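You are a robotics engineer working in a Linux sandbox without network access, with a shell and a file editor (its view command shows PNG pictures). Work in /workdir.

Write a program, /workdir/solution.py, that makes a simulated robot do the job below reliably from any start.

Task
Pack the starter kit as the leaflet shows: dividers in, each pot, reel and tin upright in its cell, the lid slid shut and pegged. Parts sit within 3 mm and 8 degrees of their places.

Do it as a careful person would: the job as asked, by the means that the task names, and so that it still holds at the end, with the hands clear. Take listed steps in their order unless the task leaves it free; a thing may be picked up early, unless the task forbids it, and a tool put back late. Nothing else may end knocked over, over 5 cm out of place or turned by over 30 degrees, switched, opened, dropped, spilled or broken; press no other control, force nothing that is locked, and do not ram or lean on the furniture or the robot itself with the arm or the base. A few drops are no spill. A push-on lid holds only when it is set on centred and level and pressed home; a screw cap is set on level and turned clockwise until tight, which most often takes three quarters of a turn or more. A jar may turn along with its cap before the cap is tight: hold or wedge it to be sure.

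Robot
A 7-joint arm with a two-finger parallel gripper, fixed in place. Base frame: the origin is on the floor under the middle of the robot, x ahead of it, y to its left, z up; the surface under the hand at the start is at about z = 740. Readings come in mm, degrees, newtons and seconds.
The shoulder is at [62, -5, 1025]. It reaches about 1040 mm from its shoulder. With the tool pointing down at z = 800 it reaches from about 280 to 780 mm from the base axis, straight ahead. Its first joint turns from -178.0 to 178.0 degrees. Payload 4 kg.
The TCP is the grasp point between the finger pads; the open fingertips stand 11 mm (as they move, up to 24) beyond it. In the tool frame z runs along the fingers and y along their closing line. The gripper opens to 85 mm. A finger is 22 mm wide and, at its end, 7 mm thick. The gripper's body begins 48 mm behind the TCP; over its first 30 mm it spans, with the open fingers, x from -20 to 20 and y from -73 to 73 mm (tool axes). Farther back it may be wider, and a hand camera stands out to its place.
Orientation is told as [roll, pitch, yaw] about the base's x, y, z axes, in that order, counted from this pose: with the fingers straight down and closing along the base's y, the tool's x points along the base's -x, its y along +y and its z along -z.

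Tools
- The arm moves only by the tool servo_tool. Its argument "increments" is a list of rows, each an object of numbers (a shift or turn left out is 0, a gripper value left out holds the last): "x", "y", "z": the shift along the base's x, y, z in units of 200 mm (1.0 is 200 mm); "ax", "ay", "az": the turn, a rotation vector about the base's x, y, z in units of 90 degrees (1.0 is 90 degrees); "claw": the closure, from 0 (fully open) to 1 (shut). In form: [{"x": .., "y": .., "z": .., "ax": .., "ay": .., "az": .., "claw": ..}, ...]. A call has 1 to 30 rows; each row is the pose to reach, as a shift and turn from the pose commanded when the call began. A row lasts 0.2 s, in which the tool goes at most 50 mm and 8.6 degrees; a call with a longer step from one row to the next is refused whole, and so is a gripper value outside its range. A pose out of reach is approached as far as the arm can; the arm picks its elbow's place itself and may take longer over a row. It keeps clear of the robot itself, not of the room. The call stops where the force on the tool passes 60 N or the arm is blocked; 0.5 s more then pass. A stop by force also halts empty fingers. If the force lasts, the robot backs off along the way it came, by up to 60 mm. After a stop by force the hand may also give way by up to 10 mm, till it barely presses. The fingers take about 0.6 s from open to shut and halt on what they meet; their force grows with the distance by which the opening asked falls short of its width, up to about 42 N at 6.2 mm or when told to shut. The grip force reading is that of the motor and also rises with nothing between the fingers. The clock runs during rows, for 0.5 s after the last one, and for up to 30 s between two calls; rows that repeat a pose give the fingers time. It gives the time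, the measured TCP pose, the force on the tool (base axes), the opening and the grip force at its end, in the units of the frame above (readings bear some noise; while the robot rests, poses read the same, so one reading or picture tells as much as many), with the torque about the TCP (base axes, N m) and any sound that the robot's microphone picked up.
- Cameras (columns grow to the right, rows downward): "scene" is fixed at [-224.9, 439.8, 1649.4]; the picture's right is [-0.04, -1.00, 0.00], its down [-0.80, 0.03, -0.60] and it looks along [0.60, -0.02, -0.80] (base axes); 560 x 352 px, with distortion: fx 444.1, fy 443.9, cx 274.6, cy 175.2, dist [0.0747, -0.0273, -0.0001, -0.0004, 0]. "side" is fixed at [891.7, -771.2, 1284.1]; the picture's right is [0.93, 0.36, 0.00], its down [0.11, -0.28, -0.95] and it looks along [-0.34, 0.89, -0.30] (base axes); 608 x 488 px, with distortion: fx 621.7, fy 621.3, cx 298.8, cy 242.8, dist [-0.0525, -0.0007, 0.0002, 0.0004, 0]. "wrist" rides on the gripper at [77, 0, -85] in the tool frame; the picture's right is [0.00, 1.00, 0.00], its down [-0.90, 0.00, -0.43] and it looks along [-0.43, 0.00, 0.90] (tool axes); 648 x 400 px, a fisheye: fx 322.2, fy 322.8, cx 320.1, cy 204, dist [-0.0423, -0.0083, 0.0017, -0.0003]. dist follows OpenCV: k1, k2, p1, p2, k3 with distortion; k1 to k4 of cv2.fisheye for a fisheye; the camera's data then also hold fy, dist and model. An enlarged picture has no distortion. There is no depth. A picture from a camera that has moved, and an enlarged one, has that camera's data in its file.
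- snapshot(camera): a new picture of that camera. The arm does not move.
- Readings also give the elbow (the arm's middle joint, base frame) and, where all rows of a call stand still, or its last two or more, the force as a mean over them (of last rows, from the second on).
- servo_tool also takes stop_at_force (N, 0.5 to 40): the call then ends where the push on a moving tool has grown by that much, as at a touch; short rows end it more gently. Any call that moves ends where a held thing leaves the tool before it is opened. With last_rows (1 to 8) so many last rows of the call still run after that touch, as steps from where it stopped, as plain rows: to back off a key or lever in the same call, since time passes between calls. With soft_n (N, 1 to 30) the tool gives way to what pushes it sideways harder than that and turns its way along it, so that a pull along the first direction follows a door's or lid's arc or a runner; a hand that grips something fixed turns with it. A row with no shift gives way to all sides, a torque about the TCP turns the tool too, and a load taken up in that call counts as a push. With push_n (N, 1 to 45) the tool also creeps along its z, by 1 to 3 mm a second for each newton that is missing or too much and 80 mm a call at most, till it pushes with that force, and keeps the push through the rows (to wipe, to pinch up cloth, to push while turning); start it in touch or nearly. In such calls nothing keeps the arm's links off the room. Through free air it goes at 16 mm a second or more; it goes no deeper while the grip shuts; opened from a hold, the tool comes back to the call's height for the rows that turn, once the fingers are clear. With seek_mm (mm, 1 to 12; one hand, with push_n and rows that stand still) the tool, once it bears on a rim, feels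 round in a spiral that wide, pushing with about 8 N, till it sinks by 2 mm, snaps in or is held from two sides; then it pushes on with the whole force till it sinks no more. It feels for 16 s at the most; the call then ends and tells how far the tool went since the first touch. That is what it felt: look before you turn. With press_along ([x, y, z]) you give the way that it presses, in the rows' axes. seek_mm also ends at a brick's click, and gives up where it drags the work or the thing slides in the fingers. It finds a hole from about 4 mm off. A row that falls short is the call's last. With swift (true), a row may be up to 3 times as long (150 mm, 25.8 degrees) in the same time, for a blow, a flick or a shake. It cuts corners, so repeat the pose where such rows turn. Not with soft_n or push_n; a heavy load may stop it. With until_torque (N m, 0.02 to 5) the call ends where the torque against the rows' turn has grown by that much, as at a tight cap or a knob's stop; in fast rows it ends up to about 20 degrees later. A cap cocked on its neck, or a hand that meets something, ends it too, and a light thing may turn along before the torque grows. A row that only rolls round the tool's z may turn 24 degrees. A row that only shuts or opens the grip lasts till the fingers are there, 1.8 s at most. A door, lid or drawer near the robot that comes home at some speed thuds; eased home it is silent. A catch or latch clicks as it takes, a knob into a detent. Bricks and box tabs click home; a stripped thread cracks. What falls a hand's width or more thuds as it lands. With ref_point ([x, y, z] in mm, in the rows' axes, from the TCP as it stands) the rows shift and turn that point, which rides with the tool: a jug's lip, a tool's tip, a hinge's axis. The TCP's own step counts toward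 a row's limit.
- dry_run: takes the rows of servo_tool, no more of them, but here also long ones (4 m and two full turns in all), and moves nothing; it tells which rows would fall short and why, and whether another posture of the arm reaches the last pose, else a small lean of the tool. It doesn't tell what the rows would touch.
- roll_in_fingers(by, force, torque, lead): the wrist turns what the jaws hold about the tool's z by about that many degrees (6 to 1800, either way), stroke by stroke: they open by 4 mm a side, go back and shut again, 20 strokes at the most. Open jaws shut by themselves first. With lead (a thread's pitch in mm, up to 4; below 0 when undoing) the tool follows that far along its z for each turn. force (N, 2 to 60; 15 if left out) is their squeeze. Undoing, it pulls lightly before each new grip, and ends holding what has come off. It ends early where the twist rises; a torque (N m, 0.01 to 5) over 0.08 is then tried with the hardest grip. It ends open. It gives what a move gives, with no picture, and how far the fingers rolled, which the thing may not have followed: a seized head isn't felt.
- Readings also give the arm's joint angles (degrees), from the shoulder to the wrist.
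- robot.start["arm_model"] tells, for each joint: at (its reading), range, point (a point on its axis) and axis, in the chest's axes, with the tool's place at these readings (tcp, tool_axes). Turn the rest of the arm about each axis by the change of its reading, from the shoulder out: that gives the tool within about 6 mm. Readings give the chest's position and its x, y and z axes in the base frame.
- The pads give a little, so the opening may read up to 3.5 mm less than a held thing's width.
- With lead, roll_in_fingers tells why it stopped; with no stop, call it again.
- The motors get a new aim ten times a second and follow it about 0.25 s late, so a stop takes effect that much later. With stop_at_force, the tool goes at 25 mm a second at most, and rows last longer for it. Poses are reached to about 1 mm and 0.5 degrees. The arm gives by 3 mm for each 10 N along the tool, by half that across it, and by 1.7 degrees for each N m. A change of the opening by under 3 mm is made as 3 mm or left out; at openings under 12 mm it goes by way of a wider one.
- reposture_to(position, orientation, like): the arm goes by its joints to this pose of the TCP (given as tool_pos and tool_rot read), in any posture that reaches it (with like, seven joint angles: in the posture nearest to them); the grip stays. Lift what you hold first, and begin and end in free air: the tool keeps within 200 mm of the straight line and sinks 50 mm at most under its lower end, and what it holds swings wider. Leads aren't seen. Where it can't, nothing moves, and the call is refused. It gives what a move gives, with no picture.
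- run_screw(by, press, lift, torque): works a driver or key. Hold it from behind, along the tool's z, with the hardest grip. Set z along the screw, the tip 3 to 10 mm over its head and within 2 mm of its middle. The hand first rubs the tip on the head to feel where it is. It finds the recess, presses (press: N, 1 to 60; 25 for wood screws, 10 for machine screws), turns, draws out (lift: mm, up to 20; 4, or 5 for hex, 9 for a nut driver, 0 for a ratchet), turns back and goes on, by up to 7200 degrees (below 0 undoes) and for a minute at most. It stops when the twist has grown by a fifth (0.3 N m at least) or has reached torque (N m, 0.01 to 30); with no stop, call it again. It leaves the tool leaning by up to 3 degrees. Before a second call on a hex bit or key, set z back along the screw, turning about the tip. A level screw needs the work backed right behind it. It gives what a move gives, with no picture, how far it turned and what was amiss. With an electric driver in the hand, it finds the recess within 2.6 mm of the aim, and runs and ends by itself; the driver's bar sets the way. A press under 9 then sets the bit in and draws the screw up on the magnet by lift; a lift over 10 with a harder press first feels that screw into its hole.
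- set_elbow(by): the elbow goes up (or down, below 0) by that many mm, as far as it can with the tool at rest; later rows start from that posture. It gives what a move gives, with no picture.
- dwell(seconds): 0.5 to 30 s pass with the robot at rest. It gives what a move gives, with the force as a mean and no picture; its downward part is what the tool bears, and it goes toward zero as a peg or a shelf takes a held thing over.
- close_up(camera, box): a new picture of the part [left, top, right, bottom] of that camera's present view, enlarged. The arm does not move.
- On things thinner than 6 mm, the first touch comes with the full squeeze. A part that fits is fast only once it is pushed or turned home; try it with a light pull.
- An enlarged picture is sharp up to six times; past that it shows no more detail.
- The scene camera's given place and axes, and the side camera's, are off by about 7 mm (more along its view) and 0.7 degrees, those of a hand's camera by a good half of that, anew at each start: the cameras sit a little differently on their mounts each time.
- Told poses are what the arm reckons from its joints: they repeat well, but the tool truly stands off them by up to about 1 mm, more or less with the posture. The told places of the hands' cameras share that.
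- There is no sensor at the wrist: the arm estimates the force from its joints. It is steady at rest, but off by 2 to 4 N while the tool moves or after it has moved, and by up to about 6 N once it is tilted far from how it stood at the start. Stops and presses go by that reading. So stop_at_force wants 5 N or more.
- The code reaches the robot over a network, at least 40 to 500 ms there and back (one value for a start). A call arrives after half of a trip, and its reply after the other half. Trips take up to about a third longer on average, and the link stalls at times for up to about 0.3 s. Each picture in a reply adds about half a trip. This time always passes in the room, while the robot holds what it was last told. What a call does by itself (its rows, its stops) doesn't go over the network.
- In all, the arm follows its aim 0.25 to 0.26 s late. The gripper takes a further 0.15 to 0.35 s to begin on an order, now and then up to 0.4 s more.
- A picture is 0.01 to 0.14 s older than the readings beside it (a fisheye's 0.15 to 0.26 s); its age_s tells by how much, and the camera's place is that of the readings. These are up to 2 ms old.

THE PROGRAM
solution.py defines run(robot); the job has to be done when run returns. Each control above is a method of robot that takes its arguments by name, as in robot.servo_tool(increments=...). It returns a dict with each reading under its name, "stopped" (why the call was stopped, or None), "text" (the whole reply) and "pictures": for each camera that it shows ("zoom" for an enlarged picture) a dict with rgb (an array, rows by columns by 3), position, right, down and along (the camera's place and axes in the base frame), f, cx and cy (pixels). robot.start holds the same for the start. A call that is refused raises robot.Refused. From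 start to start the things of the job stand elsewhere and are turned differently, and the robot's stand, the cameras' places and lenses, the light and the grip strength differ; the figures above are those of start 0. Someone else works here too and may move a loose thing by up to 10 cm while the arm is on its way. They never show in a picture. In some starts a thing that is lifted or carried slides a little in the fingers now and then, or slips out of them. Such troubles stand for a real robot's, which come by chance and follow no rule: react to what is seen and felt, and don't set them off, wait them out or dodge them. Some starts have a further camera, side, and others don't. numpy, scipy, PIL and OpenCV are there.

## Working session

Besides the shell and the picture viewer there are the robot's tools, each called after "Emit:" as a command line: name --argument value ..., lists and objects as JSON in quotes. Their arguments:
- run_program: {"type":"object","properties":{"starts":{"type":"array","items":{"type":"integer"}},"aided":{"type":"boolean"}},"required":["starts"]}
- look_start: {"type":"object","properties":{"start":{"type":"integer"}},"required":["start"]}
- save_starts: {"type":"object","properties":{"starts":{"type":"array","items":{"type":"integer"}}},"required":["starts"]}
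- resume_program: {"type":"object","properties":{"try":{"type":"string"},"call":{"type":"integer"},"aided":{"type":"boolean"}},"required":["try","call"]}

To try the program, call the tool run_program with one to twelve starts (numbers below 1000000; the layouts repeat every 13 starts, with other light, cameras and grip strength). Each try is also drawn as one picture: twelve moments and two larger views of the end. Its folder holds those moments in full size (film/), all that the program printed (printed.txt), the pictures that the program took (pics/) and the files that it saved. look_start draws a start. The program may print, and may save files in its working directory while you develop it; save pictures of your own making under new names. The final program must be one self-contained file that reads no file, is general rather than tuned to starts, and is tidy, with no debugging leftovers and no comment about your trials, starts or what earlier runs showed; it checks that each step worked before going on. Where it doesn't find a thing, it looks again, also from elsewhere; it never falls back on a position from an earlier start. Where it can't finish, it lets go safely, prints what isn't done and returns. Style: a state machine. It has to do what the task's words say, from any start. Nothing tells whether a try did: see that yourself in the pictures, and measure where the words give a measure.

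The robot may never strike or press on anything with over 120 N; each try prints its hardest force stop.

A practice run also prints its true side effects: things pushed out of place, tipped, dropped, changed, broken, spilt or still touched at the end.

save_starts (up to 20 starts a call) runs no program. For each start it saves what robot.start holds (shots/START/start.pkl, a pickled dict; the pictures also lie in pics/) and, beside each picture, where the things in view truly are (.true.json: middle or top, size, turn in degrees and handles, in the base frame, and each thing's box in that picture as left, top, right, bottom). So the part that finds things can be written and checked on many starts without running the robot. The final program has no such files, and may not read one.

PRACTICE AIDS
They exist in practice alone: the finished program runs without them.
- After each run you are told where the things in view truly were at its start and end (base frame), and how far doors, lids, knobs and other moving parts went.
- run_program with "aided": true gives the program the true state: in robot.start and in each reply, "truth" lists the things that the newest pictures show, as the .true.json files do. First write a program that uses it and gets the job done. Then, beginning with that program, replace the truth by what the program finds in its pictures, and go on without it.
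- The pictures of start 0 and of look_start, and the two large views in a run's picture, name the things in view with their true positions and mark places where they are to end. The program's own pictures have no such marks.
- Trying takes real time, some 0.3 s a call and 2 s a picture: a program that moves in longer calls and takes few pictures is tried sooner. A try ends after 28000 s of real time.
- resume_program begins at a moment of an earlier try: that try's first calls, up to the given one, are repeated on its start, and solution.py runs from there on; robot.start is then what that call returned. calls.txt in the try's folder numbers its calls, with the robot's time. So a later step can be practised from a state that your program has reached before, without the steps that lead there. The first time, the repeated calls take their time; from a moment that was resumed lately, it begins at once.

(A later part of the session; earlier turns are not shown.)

Emit:
run_program --starts '[52,53]' --aided true

```text
start 52: the program ran to its end; ended at 547 s after 300 calls; force stops 0; side effects: none; picture: runs/017_start52/film.png
truly, at the start (base frame, mm): kit box middle [493.0, 476.0, 771.0], turned 50.0 degrees; long divider middle [594.0, 287.0, 759.0], turned -54.0 degrees; short divider middle [507.0, 223.0, 759.0], turned -54.0 degrees; short divider middle [536.0, 244.0, 759.0], turned -54.0 degrees; short divider middle [565.0, 265.0, 759.0], turned -54.0 degrees; red bead pot middle [437.0, 582.0, 760.0], turned -34.0 degrees; yellow bead pot middle [194.0, 477.0, 760.0], turned -61.0 degrees; green bead pot middle [260.0, 786.0, 760.0], turned -126.0 degrees; purple bead pot middle [348.0, 519.0, 760.0], turned 90.0 degrees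; pink bead pot middle [209.0, 629.0, 760.0], turned -156.0 degrees; white thread reel middle [279.0, 449.0, 760.0], turned 38.0 degrees; blue thread reel middle [311.0, 610.0, 760.0], turned -22.0 degrees; clasp tin middle [254.0, 692.0, 759.0], turned -173.0 degrees; sliding lid middle [745.0, 323.0, 752.0], turned -46.0 degrees; locking peg middle [308.0, 411.0, 756.0], turned -111.0 degrees; peg block middle [410.0, 325.0, 751.0], turned -45.0 degrees
truly, at the end (base frame, mm): kit box middle [497.0, 475.0, 771.0], turned 50.0 degrees; long divider middle [493.0, 471.0, 762.0], turned -130.0 degrees; short divider middle [493.0, 471.0, 762.0], turned -40.0 degrees; short divider middle [458.0, 430.0, 762.0], turned -40.0 degrees; short divider middle [527.0, 512.0, 762.0], turned -39.0 degrees; red bead pot middle [420.0, 426.0, 768.0], turned -14.0 degrees; yellow bead pot middle [455.0, 468.0, 768.0], turned 120.0 degrees; green bead pot middle [489.0, 509.0, 768.0], turned -87.0 degrees; purple bead pot middle [524.0, 550.0, 768.0], turned 30.0 degrees; pink bead pot middle [209.0, 629.0, 760.0], turned -156.0 degrees; white thread reel middle [279.0, 449.0, 760.0], turned 38.0 degrees; blue thread reel middle [311.0, 610.0, 760.0], turned -22.0 degrees; clasp tin middle [572.0, 518.0, 767.0], turned 136.0 degrees; sliding lid middle [745.0, 323.0, 752.0], turned -46.0 degrees; locking peg middle [308.0, 411.0, 756.0], turned -111.0 degrees
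packed 8 troubles 9

start 53: the program ran to its end; ended at 792 s after 395 calls; force stops 0; side effects: none; picture: runs/017_start53/film.png
truly, at the start (base frame, mm): kit box middle [596.0, 362.0, 771.0], turned -14.0 degrees; long divider middle [744.0, 141.0, 759.0], turned -51.0 degrees; short divider middle [660.0, 73.0, 759.0], turned -51.0 degrees; short divider middle [688.0, 96.0, 759.0], turned -51.0 degrees; short divider middle [716.0, 118.0, 759.0], turned -51.0 degrees; red bead pot middle [263.0, 672.0, 760.0], turned 154.0 degrees; yellow bead pot middle [368.0, 322.0, 760.0], turned -42.0 degrees; green bead pot middle [469.0, 486.0, 760.0], turned 157.0 degrees; purple bead pot middle [396.0, 589.0, 760.0], turned -107.0 degrees; pink bead pot middle [273.0, 470.0, 760.0], turned -94.0 degrees; white thread reel middle [361.0, 764.0, 760.0], turned 138.0 degrees; blue thread reel middle [325.0, 514.0, 760.0], turned 68.0 degrees; clasp tin middle [409.0, 456.0, 759.0], turned -117.0 degrees; sliding lid middle [917.0, 192.0, 752.0], turned 165.0 degrees; locking peg middle [776.0, 10.0, 756.0], turned 116.0 degrees; divider rack middle [702.0, 107.0, 746.0], turned -51.0 degrees
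truly, at the end (base frame, mm): kit box middle [589.0, 372.0, 771.0], turned -53.0 degrees; long divider middle [585.0, 377.0, 762.0], turned -53.0 degrees; short divider middle [552.0, 420.0, 762.0], turned -142.0 degrees; short divider middle [618.0, 334.0, 762.0], turned -142.0 degrees; short divider middle [585.0, 377.0, 762.0], turned -143.0 degrees; red bead pot middle [555.0, 458.0, 768.0], turned 104.0 degrees; yellow bead pot middle [588.0, 415.0, 768.0], turned -83.0 degrees; green bead pot middle [623.0, 374.0, 768.0], turned -34.0 degrees; purple bead pot middle [658.0, 331.0, 768.0], turned 158.0 degrees; pink bead pot middle [514.0, 424.0, 768.0], turned -40.0 degrees; white thread reel middle [548.0, 382.0, 768.0], turned -55.0 degrees; blue thread reel middle [581.0, 340.0, 768.0], turned -68.0 degrees; clasp tin middle [615.0, 298.0, 767.0], turned 13.0 degrees; sliding lid middle [590.0, 369.0, 804.0], turned -53.0 degrees; locking peg middle [656.0, 284.0, 796.0], turned -126.0 degrees; peg block middle [516.0, 219.0, 751.0], turned -45.0 degrees
packed 14 troubles 2
```

```bash
cd /workdir; grep -E "Trouble|found|rack |top |result|drag|turn box|in hand|entered|shut|press|short |Trace|Error" runs/017_start52/log.txt | cut -c1-170 | head -90
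```

```text
[14 21s] found box [0.93, 0.31] 0.73 err [-4.2  3.7  0. ] 0.5
[27 46s] found purple [0.91]
[27 46s] found green [0.87]
[27 46s] found yellow [0.77]
[27 46s] found red [0.99]
[27 46s] found blue [0.97]
[27 46s] found pink [0.98]
[27 46s] found white [0.98, 0.93]
[27 46s] found rack [0.91, 0.63] 0.84 err [-0.5  1.8  0. ] 0.7
[27 46s] found lid [0.9, 0.45, 0.44] [0.67, 1.17, 0.29, 0.3, 0.31, 0.29] 0.72 err [-1.9  3.8  0. ] 0.0 [0.03816808875535571]
[27 46s] found block 0.93 err [-2.   3.1  0. ] -87.0
[27 46s] found peg [1.34, 0.61, 0.14, 0.04, 0.04, -0.15] [array([  0. ,  -0.4, -16. ])]
[27 46s] == look_into_rack long divider
[29 54s] rack 0.82 long divider [0.9, 0.46, 0.59, 0.48]
[29 54s] rack 0.82 short divider [0.96, 0.97, 0.97]
[29 54s] rack 0.82 short divider [0.96, 0.97]
[29 54s] rack 0.82 short divider [0.96]
[43 80s] result long divider at [ 0.9 -0.1] yaw 0 tilt 0 z [748.0, 776.0]
[43 80s] == pick_divider short divider
[47 88s] measure short divider 0.85 [ 0.9 -0.5  0. ] err [-0.2  0.7  0. ] 0.4
[50 92s] take short divider 3.9 [-0.2 -0.3 -0.3]
[51 93s] == insert_divider short divider
[59 110s] result short divider at [-0.5 -0.8] yaw 0 tilt 0 z [748.0, 776.0]
[59 110s] == choose short divider
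[59 110s] == pick_divider short divider
[62 115s] measure short divider 0.86 [ 1.8 -0.7  0. ] err [-0.3  1.   0. ] 0.1
[65 119s] take short divider 3.9 [ 0.5 -0.3  0.4]
[66 120s] == insert_divider short divider
[74 137s] result short divider at [-0.5 -1.8] yaw 0 tilt 0 z [748.0, 776.0]
[74 137s] == choose short divider
[74 137s] == pick_divider short divider
[77 142s] measure short divider 0.83 [ 1.3 -1.5  0. ] err [0.4 1.2 0. ] 0.1
[80 145s] take short divider 3.9 [-0.1 -0.2  0.2]
[81 146s] == insert_divider short divider
[89 164s] result short divider at [-0.7 -1.6] yaw 0 tilt 0 z [748.0, 776.0]
[89 164s] == choose short divider
[92 169s] top 0.92 0.00
[101 185s] Trouble: no room or reach to look into the box.
[115 206s] found box [0.94, 0.32] 0.95 err [-1.5  2.7  0. ] -0.2
[115 206s] found purple [0.99]
[115 206s] found green [0.93]
[115 206s] found yellow [0.78]
[115 206s] found red [0.99]
[115 206s] found blue [0.98]
[115 206s] found pink [0.96]
[115 206s] found white [0.99, 0.92]
[115 206s] found rack [0.98, 0.63] 0.82 err [0.5 2.2 0. ] 0.5
[115 206s] found lid [0.93, 0.44, 0.43] [0.6, 1.05, 0.22, 0.22, 0.23, 0.24] 0.64 err [-2.3  3.7  0. ] -0.1 [-0.06136197112800801]
[115 206s] found block 0.92 err [-2.   3.1  0. ] 87.0
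[115 206s] found peg [1.43, 0.2, 0.18, 0.08, -0.01, -0.16] [array([ -2.5,   2.1, -16. ])]
[118 223s] top 0.87 0.56
[129 238s] result purple pot at [-0.8  0.2] yaw -21 tilt 0 z [748.0, 788.0] seen [-0.3  0.2] colour 0.86
[131 243s] top 0.80 0.13
[142 262s] result green pot at [-0.5  1.3] yaw 42 tilt 0 z [748.0, 788.0] seen [0.3 0.9] colour 0.75
[144 266s] top 0.87 0.03
[157 289s] result yellow pot at [-1.3  0.5] yaw 69 tilt 0 z [748.0, 788.0] seen [-0.2  0.3] colour 0.91
[159 293s] top 0.88 0.00
[170 309s] result red pot at [-0.2  0.5] yaw -64 tilt 0 z [748.0, 788.0] seen [0.1 0.6] colour 0.81
[172 314s] top 0.60 0.00
[183 332s] Trouble: the top of the clasp tin was not seen in its cell.
[195 350s] found box [0.92, 0.29] 0.90 err [-0.9  2.9  0. ] 0.5
[195 350s] found purple []
[195 350s] found green []
[195 350s] found yellow []
[195 350s] found red []
[195 350s] found blue [0.98]
[195 350s] found pink [0.99]
[195 350s] found white [1.0, 0.93]
[195 350s] found rack [0.97, 0.65] 0.88 err [-0.1  2.2  0. ] 0.4
[195 350s] found lid [0.92, 0.45, 0.43] [0.74, 1.2, 0.34, 0.35, 0.35, 0.35] 0.79 err [-2.2  3.6  0. ] -0.0 [-0.019987616767423333]
[195 350s] found block 0.87 err [0.5 0.6 0. ] -87.0
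[195 350s] found peg [1.37, 0.43, 0.23, 0.09, 0.02, -0.17] [array([ -2.5,   2.1, -16. ])]
[197 363s] top 0.00 0.00
[208 378s] Trouble: the top of the clasp tin was not seen in its cell.
[222 398s] found box [0.91, 0.28] 0.84 err [-1.6  2.4  0. ] 0.6
[222 398s] found purple []
[222 398s] found green []
[222 398s] found yellow []
[222 398s] found red []
[222 398s] found blue [0.98]
[222 398s] found pink [0.98]
[222 398s] found white [0.98, 0.92]
[222 398s] found rack [0.98, 0.63] 0.89 err [-0.3  2.   0. ] 0.7
[222 398s] found lid [0.91, 0.45, 0.44] [0.64, 1.16, 0.27, 0.29, 0.32, 0.31] 0.70 err [-1.8  3.1  0. ] -0.0 [-0.04961647429627192]
[222 398s] found block 0.90 err [0.5 0.6 0. ] -87.0
[222 398s] found peg [1.34, 0.45, 0.2, 0.15, 0.09, -0.11] [array([  0. ,  -0.4, -16. ])]
[224 412s] top 0.69 0.46
[228 418s] Trouble: the clasp tin slipped out of the fingers.
[242 438s] found box [0.91, 0.32] 0.93 err [-0.8  2.2  0. ] 0.3
[242 438s] found purple []
```

```bash
cd /workdir && grep -E "Trouble|top |result|drag|turn box|in hand|entered|shut|press|\] short |Trace|Error|fetch " runs/017_start53/log.txt | cut -c1-150 | head -70
```

```text
[43 87s] result long divider at [-0.5  0.7] yaw 0 tilt 0 z [748.0, 776.0]
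[58 117s] result short divider at [0.8 0.1] yaw 1 tilt 0 z [748.0, 776.0]
[73 147s] result short divider at [0.4 1. ] yaw 0 tilt 0 z [748.0, 776.0]
[88 177s] result short divider at [ 0.6 -0.7] yaw 0 tilt 0 z [748.0, 776.0]
[91 183s] top 0.83 0.05
[102 204s] result purple pot at [ 0.7 -0.5] yaw 29 tilt 0 z [748.0, 788.0] seen [-0.2  0. ] colour 0.92
[104 208s] top 0.83 0.00
[116 231s] result green pot at [ 1.  -0.7] yaw 17 tilt 0 z [748.0, 788.0] seen [-0.3 -1.1] colour 0.92
[118 236s] top 0.70 0.01
[129 255s] result yellow pot at [ 0.2 -0.8] yaw -32 tilt 0 z [748.0, 788.0] seen [-0.4 -0.6] colour 0.42
[131 260s] top 0.92 0.00
[142 280s] result red pot at [ 1.3 -0. ] yaw -25 tilt 0 z [748.0, 788.0] seen [ 0.  -0.1] colour 0.83
[144 284s] top 0.71 0.00
[156 307s] result clasp tin at [ 0.6 -0.4] yaw 64 tilt 0 z [748.0, 786.0] seen [-0.5 -0.2] colour 0.90
[159 314s] top 0.89 0.90
[170 335s] result blue reel at [ 0.7 -0.2] yaw -16 tilt 0 z [748.0, 788.0] seen [-0.6 -0.2] colour 0.84
[172 342s] top 0.71 0.77
[185 371s] result white reel at [ 1.2 -0.2] yaw -1 tilt 0 z [748.0, 788.0] seen [-0.   0.3] colour 0.92
[187 376s] top 0.92 0.00
[198 396s] result pink pot at [0.6 0.8] yaw 12 tilt 0 z [748.0, 788.0] seen [-0.2  0.5] colour 0.92
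[200 399s] result purple pot at [0.4 0.4] yaw 28 tilt 0 z [748.0, 788.0] seen [-0.   0.3] colour 0.83
[200 399s] result green pot at [ 1.1 -1.2] yaw 17 tilt 0 z [748.0, 788.0] seen [-0.1 -1.2] colour 0.90
[200 399s] result yellow pot at [-0.  -0.2] yaw -32 tilt 0 z [748.0, 788.0] seen [-0.6 -0.8] colour 0.90
[200 399s] result red pot at [1.1 0.4] yaw -26 tilt 0 z [748.0, 788.0] seen [ 0.2 -0.2] colour 0.92
[200 399s] Trouble: the clasp tin was not where it had been seen.
[217 436s] top 0.90 0.00
[228 453s] result clasp tin at [-0.6 -0.5] yaw 64 tilt 0 z [748.0, 786.0] seen [-0.9 -0.4] colour 0.84
[230 456s] result purple pot at [0.7 0.3] yaw 28 tilt 0 z [748.0, 788.0] seen [0.  0.2] colour 0.92
[230 456s] result green pot at [ 1.4 -1.3] yaw 17 tilt 0 z [748.0, 788.0] seen [-0.  -1.2] colour 0.72
[230 456s] result yellow pot at [ 0.3 -0.2] yaw -32 tilt 0 z [748.0, 788.0] seen [-0.4 -0.8] colour 0.78
[230 456s] result red pot at [1.4 0.4] yaw -26 tilt 0 z [748.0, 788.0] seen [ 0.2 -0.2] colour 0.90
[230 456s] result clasp tin at [-0.3 -0.7] yaw 64 tilt 0 z [748.0, 786.0] seen [0.3 0.7] colour 0.85
[230 456s] result blue reel at [ 0.8 -0.1] yaw -16 tilt 0 z [748.0, 788.0] seen [-0.5 -0.2] colour 0.92
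[230 456s] result white reel at [1.  0.2] yaw -1 tilt 0 z [748.0, 788.0] seen [-0.   0.3] colour 0.88
[230 456s] result pink pot at [1.1 0.5] yaw 12 tilt 0 z [748.0, 788.0] seen [0.1 0.4] colour 0.92
[230 456s] turn box 0 0 -40 [ -6.  -56.5  74.5]
[240 474s] Trouble: the box was not where it had been seen.
[255 507s] result purple pot at [-1.9  6.6] yaw 32 tilt 0 z [748.0, 788.0] seen [-2.2  6.4] colour 0.87
[257 509s] result purple pot at [-1.7  6.5] yaw 32 tilt 0 z [748.0, 788.0] seen [-2.1  6.4] colour 0.87
[260 517s]  drag [-3.2 -5.9  0. ] [-6.5  2.3 -0.3] [-0.1  0.1 -1. ]
[263 521s] result purple pot at [-0.8  4.5] yaw 31 tilt 0 z [748.0, 788.0] seen [-1.7  4.2] colour 0.92
[266 530s]  drag [-1.9 -4.1  0. ] [-1.9 -4.8 -1.1] [ 0.2  1.9 -0.4]
[269 534s] result purple pot at [0.6 3.4] yaw 31 tilt 0 z [748.0, 788.0] seen [-0.4  2.7] colour 0.92
[271 538s]  drag [-1.7 -2.2  0. ] [-0.1  0.7 -0.4] [-1.4 -1.4  5.3]
[274 542s] result purple pot at [-0.1  2.6] yaw 31 tilt 0 z [748.0, 788.0] seen [-0.6  2.1] colour 0.92
[277 546s] result purple pot at [-0.   2.4] yaw 31 tilt 0 z [748.0, 788.0] seen [-0.3  1.9] colour 0.92
[277 546s] result green pot at [-0.5  1.8] yaw 19 tilt 0 z [748.0, 788.0] seen [-1.4  1.3] colour 0.92
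[277 546s] result yellow pot at [-0.9 -0.2] yaw -29 tilt 0 z [748.0, 788.0] seen [-1.8 -1. ] colour 0.71
[277 546s] result red pot at [-1.3 -2.2] yaw -23 tilt 0 z [748.0, 788.0] seen [-2.1 -3.2] colour 0.89
[279 548s] result red pot at [-1.2 -2.2] yaw -23 tilt 0 z [748.0, 788.0] seen [-2.  -3.2] colour 0.89
[282 559s]  drag [3.7 0.8 0. ] [ 1.9 -3.2 -0.3] [ 0.4 -0.8  1.5]
[285 562s] result red pot at [-1.7 -2.7] yaw -23 tilt 0 z [748.0, 788.0] seen [-2.3 -2.9] colour 0.91
[288 568s]  drag [3.7 0.3 0. ] [ 2.2 -2.1 -0.4] [-2.  -0.7  2.6]
[291 572s] result red pot at [-0.8 -1.7] yaw -23 tilt 0 z [748.0, 788.0] seen [-2.1 -2.6] colour 0.92
[294 578s]  drag [3.3 0.3 0. ] [ 2.8 -2.7 -0.5] [-1.2 -0.4  2.3]
[297 582s] result red pot at [-1.2 -1.6] yaw -23 tilt 0 z [748.0, 788.0] seen [-2.1 -2.1] colour 0.91
[300 588s]  drag [ 3.  -0.1  0. ] [ 2.9 -1.5 -0.4] [-1.3 -0.7  2.6]
[303 591s] result red pot at [-0.9 -1.8] yaw -23 tilt 0 z [748.0, 788.0] seen [-2.1 -1.8] colour 0.92
[305 594s] result purple pot at [-0.3  2.5] yaw 31 tilt 0 z [748.0, 788.0] seen [-0.8  2.2] colour 0.81
[305 594s] result green pot at [-0.7  1.8] yaw 19 tilt 0 z [748.0, 788.0] seen [-1.5  1.4] colour 0.90
[305 594s] result yellow pot at [-1.1 -0.3] yaw -30 tilt 0 z [748.0, 788.0] seen [-1.9 -0.9] colour 0.87
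[305 594s] result red pot at [-0.9 -1.6] yaw -23 tilt 0 z [748.0, 788.0] seen [-1.8 -1.6] colour 0.92
[305 594s] result clasp tin at [0.4 3.4] yaw 66 tilt 0 z [748.0, 786.0] seen [-0.1  4.3] colour 0.92
[307 596s] result clasp tin at [0.3 3.3] yaw 66 tilt 0 z [748.0, 786.0] seen [-0.2  4.1] colour 0.92
[310 606s]  drag [-2.9 -3.   0. ] [-3.3 -2.7 -0.3] [-1.2 -1.1 -0.6]
[313 609s] result clasp tin at [0.4 3.5] yaw 66 tilt 0 z [748.0, 786.0] seen [0.2 2.9] colour 0.90
[316 615s]  drag [-2.3 -1.9  0. ] [-2.3 -3.  -0.5] [-0.3  0.6  1. ]
[319 619s] result clasp tin at [0.5 2.3] yaw 66 tilt 0 z [748.0, 786.0] seen [0.2 2.2] colour 0.89
[321 622s] result purple pot at [-0.1  2.8] yaw 31 tilt 0 z [748.0, 788.0] seen [-1.  2.] colour 0.92
[321 622s] result green pot at [-0.6  2.1] yaw 19 tilt 0 z [748.0, 788.0] seen [-1.8  1.3] colour 0.71
```

```bash
cd /workdir; ls; wc -l src/*.py dev/*.py; cat build.sh; cat src/a_head.py src/b_geom.py src/c_arm.py
```

```text
__pycache__
build.sh
dev
mont.py
pics
runs
shots
solution.py
src
start0
v
    13 src/a_head.py
    94 src/b_geom.py
   133 src/c_arm.py
   292 src/d_view.py
   161 src/e_shapes.py
    85 src/f_scene.py
   244 src/g_find.py
   170 src/h_hand.py
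   621 src/i_job.py
    58 dev/base.py
    12 dev/collect.py
    27 dev/drive.py
    17 dev/e1.py
    38 dev/e2.py
    29 dev/e3.py
    44 dev/e4.py
    47 dev/e5.py
    35 dev/e6.py
    29 dev/g1.py
    12 dev/g2.py
    22 dev/g3.py
    40 dev/helpers.py
    54 dev/lib.py
     9 dev/load.py
    49 dev/mock.py
    25 dev/spy.py
    15 dev/t1.py
    18 dev/t10.py
    22 dev/t11.py
    29 dev/t12.py
    23 dev/t2.py
    16 dev/t3.py
    13 dev/t4.py
     9 dev/t5.py
    14 dev/t6.py
    20 dev/t7.py
    12 dev/t8.py
    10 dev/t9.py
    54 dev/vis0.py
  2615 total
#!/bin/bash
# usage: build.sh [driver]  (no driver: the final program)
cd /workdir
if [ -z "$1" ]; then cat src/*.py | grep -v '  #D$' > solution.py; else cat src/*.py dev/spy.py dev/helpers.py dev/$1.py > solution.py; fi
python -m py_compile solution.py && wc -l solution.py
"""Packs the starter kit: dividers, pots, reels and tin, sliding lid and locking peg.

The job runs as a state machine (class Job). Everything is found with the hand camera,
by fitting edge models of the parts to its pictures. Lengths are in mm, angles in degrees.
"""
import itertools

import cv2
import numpy as np
from scipy.ndimage import gaussian_filter1d, maximum_filter
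from scipy.optimize import least_squares, linear_sum_assignment
from scipy.spatial.transform import Rotation


# ---------------------------------------------------------------- geometry

X, Y, Z = np.eye(3)
FINGERS_DOWN = np.diag([-1.0, 1.0, -1.0])


class Trouble(Exception):
    """A step did not work as planned; the state machine looks again and tries anew."""


def turn(vector):
    """Rotation matrix of a rotation vector in degrees."""
    return cv2.Rodrigues(np.radians(np.asarray(vector, float)))[0]


def turn_vector(matrix):
    return Rotation.from_matrix(matrix).as_rotvec(degrees=True)


def wrap(angle, period=360.0):
    return (angle + period / 2) % period - period / 2


def unit(v):
    return v / np.maximum(np.linalg.norm(v, axis=-1, keepdims=True), 1e-12)


def heading(v):
    return float(np.degrees(np.arctan2(v[1], v[0])))


def direction(angle):
    return np.array([np.cos(np.radians(angle)), np.sin(np.radians(angle)), 0.0])


def angle_between(a, b):
    return float(np.degrees(np.arccos(np.clip(unit(a) @ unit(b), -1, 1))))


def swing(a, b):
    """The smallest rotation that takes direction a to direction b."""
    return turn(unit(np.cross(a, b)) * angle_between(a, b))


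class Pose:
    """A place p and axes R. pose @ pose chains frames, pose(points) maps points out of the frame."""

    def __init__(self, p=(0, 0, 0), R=np.eye(3)):
        self.p, self.R = np.array(p, float), np.array(R, float)

    def __matmul__(self, other):
        return Pose(self(other.p), self.R @ other.R)

    def __call__(self, points):
        return np.asarray(points, float) @ self.R.T + self.p

    def inv(self):
        return Pose(-self.R.T @ self.p, self.R.T)

    def shifted(self, by):
        return Pose(self.p + by, self.R)

    def raised(self, by):
        return self.shifted(by * Z)

    def at_height(self, z):
        return self.raised(z - self.p[2])

    def nudged(self, six):
        """Shifted and turned along its own axes."""
        return self @ Pose(six[:3], turn(six[3:6]))

    @property
    def yaw(self):
        return heading(self.R[:, 0])


def level(p, yaw=0.0):
    return Pose(p, turn(yaw * Z))


def hand_axes(yaw, tilt=0.0):
    """Fingers down, turned by yaw, then tilted about their closing line (above 0 lifts the camera)."""
    return turn(yaw * Z) @ turn(tilt * Y) @ FINGERS_DOWN



def spins(step):
    return [level((0, 0, 0), yaw) for yaw in range(0, 360, step)]


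ENDS = spins(180)
RIM_POINTS = np.array([direction(angle) for angle in range(0, 360, 30)])

# ---------------------------------------------------------------- the arm

UPPER_ARM, FOREARM, WRIST_TO_TCP = 421.0, 314.0, 310.0
FULL_OPENING = 85.0


def tip_length(opening):
    """How far the fingertips stand beyond the TCP."""
    return float(np.sqrt(57.2 ** 2 - (opening / 2 - 5.5) ** 2) - 32.7)


class Arm:
    """Moves the arm by servo_tool and keeps its last readings."""

    def __init__(self, robot):
        self.robot = robot
        model = robot.start["arm_model"]
        self.shoulder = np.array(robot.start["chest position"]) + [*model["point"][0][:2], 0.0]
        self.read(robot.start)
        self.aim = self.pose

    def read(self, reply):
        axes = Rotation.from_euler("xyz", reply["tool_rot"], degrees=True).as_matrix()
        self.pose = Pose(reply["tool_pos"], axes @ FINGERS_DOWN)
        self.joints = np.array(reply["joint angles"])
        self.width = reply["width"]
        self.force = np.array(reply["force"])
        self.stopped = reply["stopped"]

    def azimuth(self, p):
        return heading(p - self.shoulder)

    def radius(self, p):
        return float(np.hypot(*(p - self.shoulder)[:2]))

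    def around(self, radius, azimuth, z):
        return np.array([*(self.shoulder + radius * direction(azimuth))[:2], z])

    def posture(self, pose):
        """Shoulder-to-wrist distance, wrist bend and last joint's angle, with the elbow up."""
        along = pose.R[:, 2]
        span = pose.p - WRIST_TO_TCP * along - self.shoulder
        reach = np.linalg.norm(span)
        cosine = (UPPER_ARM ** 2 + reach ** 2 - FOREARM ** 2) / (2 * UPPER_ARM * reach)
        lift = np.degrees(np.arccos(np.clip(cosine, -1, 1)))
        elbow = UPPER_ARM * turn(lift * unit(np.cross(span, Z))) @ unit(span)
        hinge = unit(np.cross(along, span - elbow))
        spin = np.degrees(np.arctan2(np.cross(pose.R[:, 1], hinge) @ along, pose.R[:, 1] @ hinge))
        return reach, angle_between(span - elbow, along), spin

    def reaches(self, pose):
        reach, bend, spin = self.posture(pose)
        return 270 < reach < 722 and 15 < bend < 110 and abs(spin) < 158

    def strain(self, pose):
        """0 for an easy pose, about 1.5 at the edge of what the arm reaches."""
        reach, bend, spin = self.posture(pose)
        return max(0, (340 - reach) / 45, (reach - 700) / 15, (40 - bend) / 14, (bend - 95) / 10, (abs(spin) - 128) / 20)

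    def route(self, start, goal, polar=False):
        """The way from start to goal as a function of 0..1; the last joint keeps off its stop."""
        leans = [turn_vector(swing(-Z, pose.R[:, 2])) for pose in (start, goal)]
        yaws = [heading((turn(-lean) @ pose.R @ FINGERS_DOWN)[:, 0])
                for lean, pose in zip(leans, (start, goal))]
        sweep = wrap(self.azimuth(goal.p) - self.azimuth(start.p))
        expected = self.posture(goal)[2] - self.posture(start)[2] + sweep
        twist = wrap(yaws[1] - yaws[0])
        if abs(twist) > 20:
            twist = expected + wrap(twist - expected)

        def pose_at(s):
            p = start.p + s * (goal.p - start.p)
            if polar:
                p = self.around((1 - s) * self.radius(start.p) + s * self.radius(goal.p),
                                self.azimuth(start.p) + s * sweep, p[2])
            return Pose(p, turn((1 - s) * leans[0] + s * leans[1]) @ hand_axes(yaws[0] + s * twist))
        return pose_at

    def steps(self, start, goal, step, polar=False):
        """Poses from start to goal, at most step apart, eased in and out on longer ways."""
        pose_at = self.route(start, goal, polar)
        probes = [pose_at(s) for s in np.linspace(0, 1, 9)]
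        rows = 8 * max(max(np.linalg.norm(b.p - a.p) / step,
                           np.linalg.norm(turn_vector(b.R @ a.R.T)) / min(7.5, step))
                       for a, b in zip(probes, probes[1:]))
        weights = np.ones(int(rows) + 1)
        if step > 10 and rows > 1:
            weights = np.r_[0.4, weights, 0.4]
        return [pose_at(s) for s in np.cumsum(weights) / weights.sum()]

    def follow(self, poses, opening=None, **options):
        """Runs through the poses. True if it was not stopped."""
        for chunk in np.array_split(np.arange(len(poses)), (len(poses) + 29) // 30):
            rows = []
            for index in chunk:
                shift = (poses[index].p - self.aim.p) / 200
                twist = turn_vector(poses[index].R @ self.aim.R.T) / 90
                rows.append(dict(zip(("x", "y", "z", "ax", "ay", "az"), map(float, [*shift, *twist]))))
                if opening is not None:
                    rows[-1]["claw"] = float(np.clip(1 - opening / FULL_OPENING, 0, 1))
            self.read(self.robot.servo_tool(increments=rows, **options))
            if self.stopped:
                self.aim = self.pose
                return False
            self.aim = poses[chunk[-1]]
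        return True

    def line(self, *goals, step=30.0, **options):
        """Goes through the goals in straight lines. True if it was not stopped."""
        poses = [self.aim]
        for goal in goals:
            poses += self.steps(poses[-1], goal, step)
        return self.follow(poses[1:], **options)

    def settle(self):
        """In free air the arm stands close to its aim: keeps the remembered aim from drifting."""
        miss = self.pose.p - self.aim.p
        twist = turn_vector(self.pose.R @ self.aim.R.T)
        share = 1.0 if np.linalg.norm(miss) > 2.5 or np.linalg.norm(twist) > 1.5 else 0.25
        self.aim = Pose(self.aim.p + share * miss, turn(share * twist) @ self.aim.R)

    def open_to(self, opening):
        self.follow([self.aim], opening=opening)

    def raise_elbow(self):
        self.read(self.robot.set_elbow(by=300))

    def unwind(self):
        """Turns the hand on the spot till the last joint is mid-range, and brings the elbow up."""
        twists = np.linspace(0, self.joints[6], 2 + int(abs(self.joints[6]) / 7.5))
        self.follow([self.aim @ level((0, 0, 0), twist) for twist in twists[1:]])
        self.raise_elbow()
```

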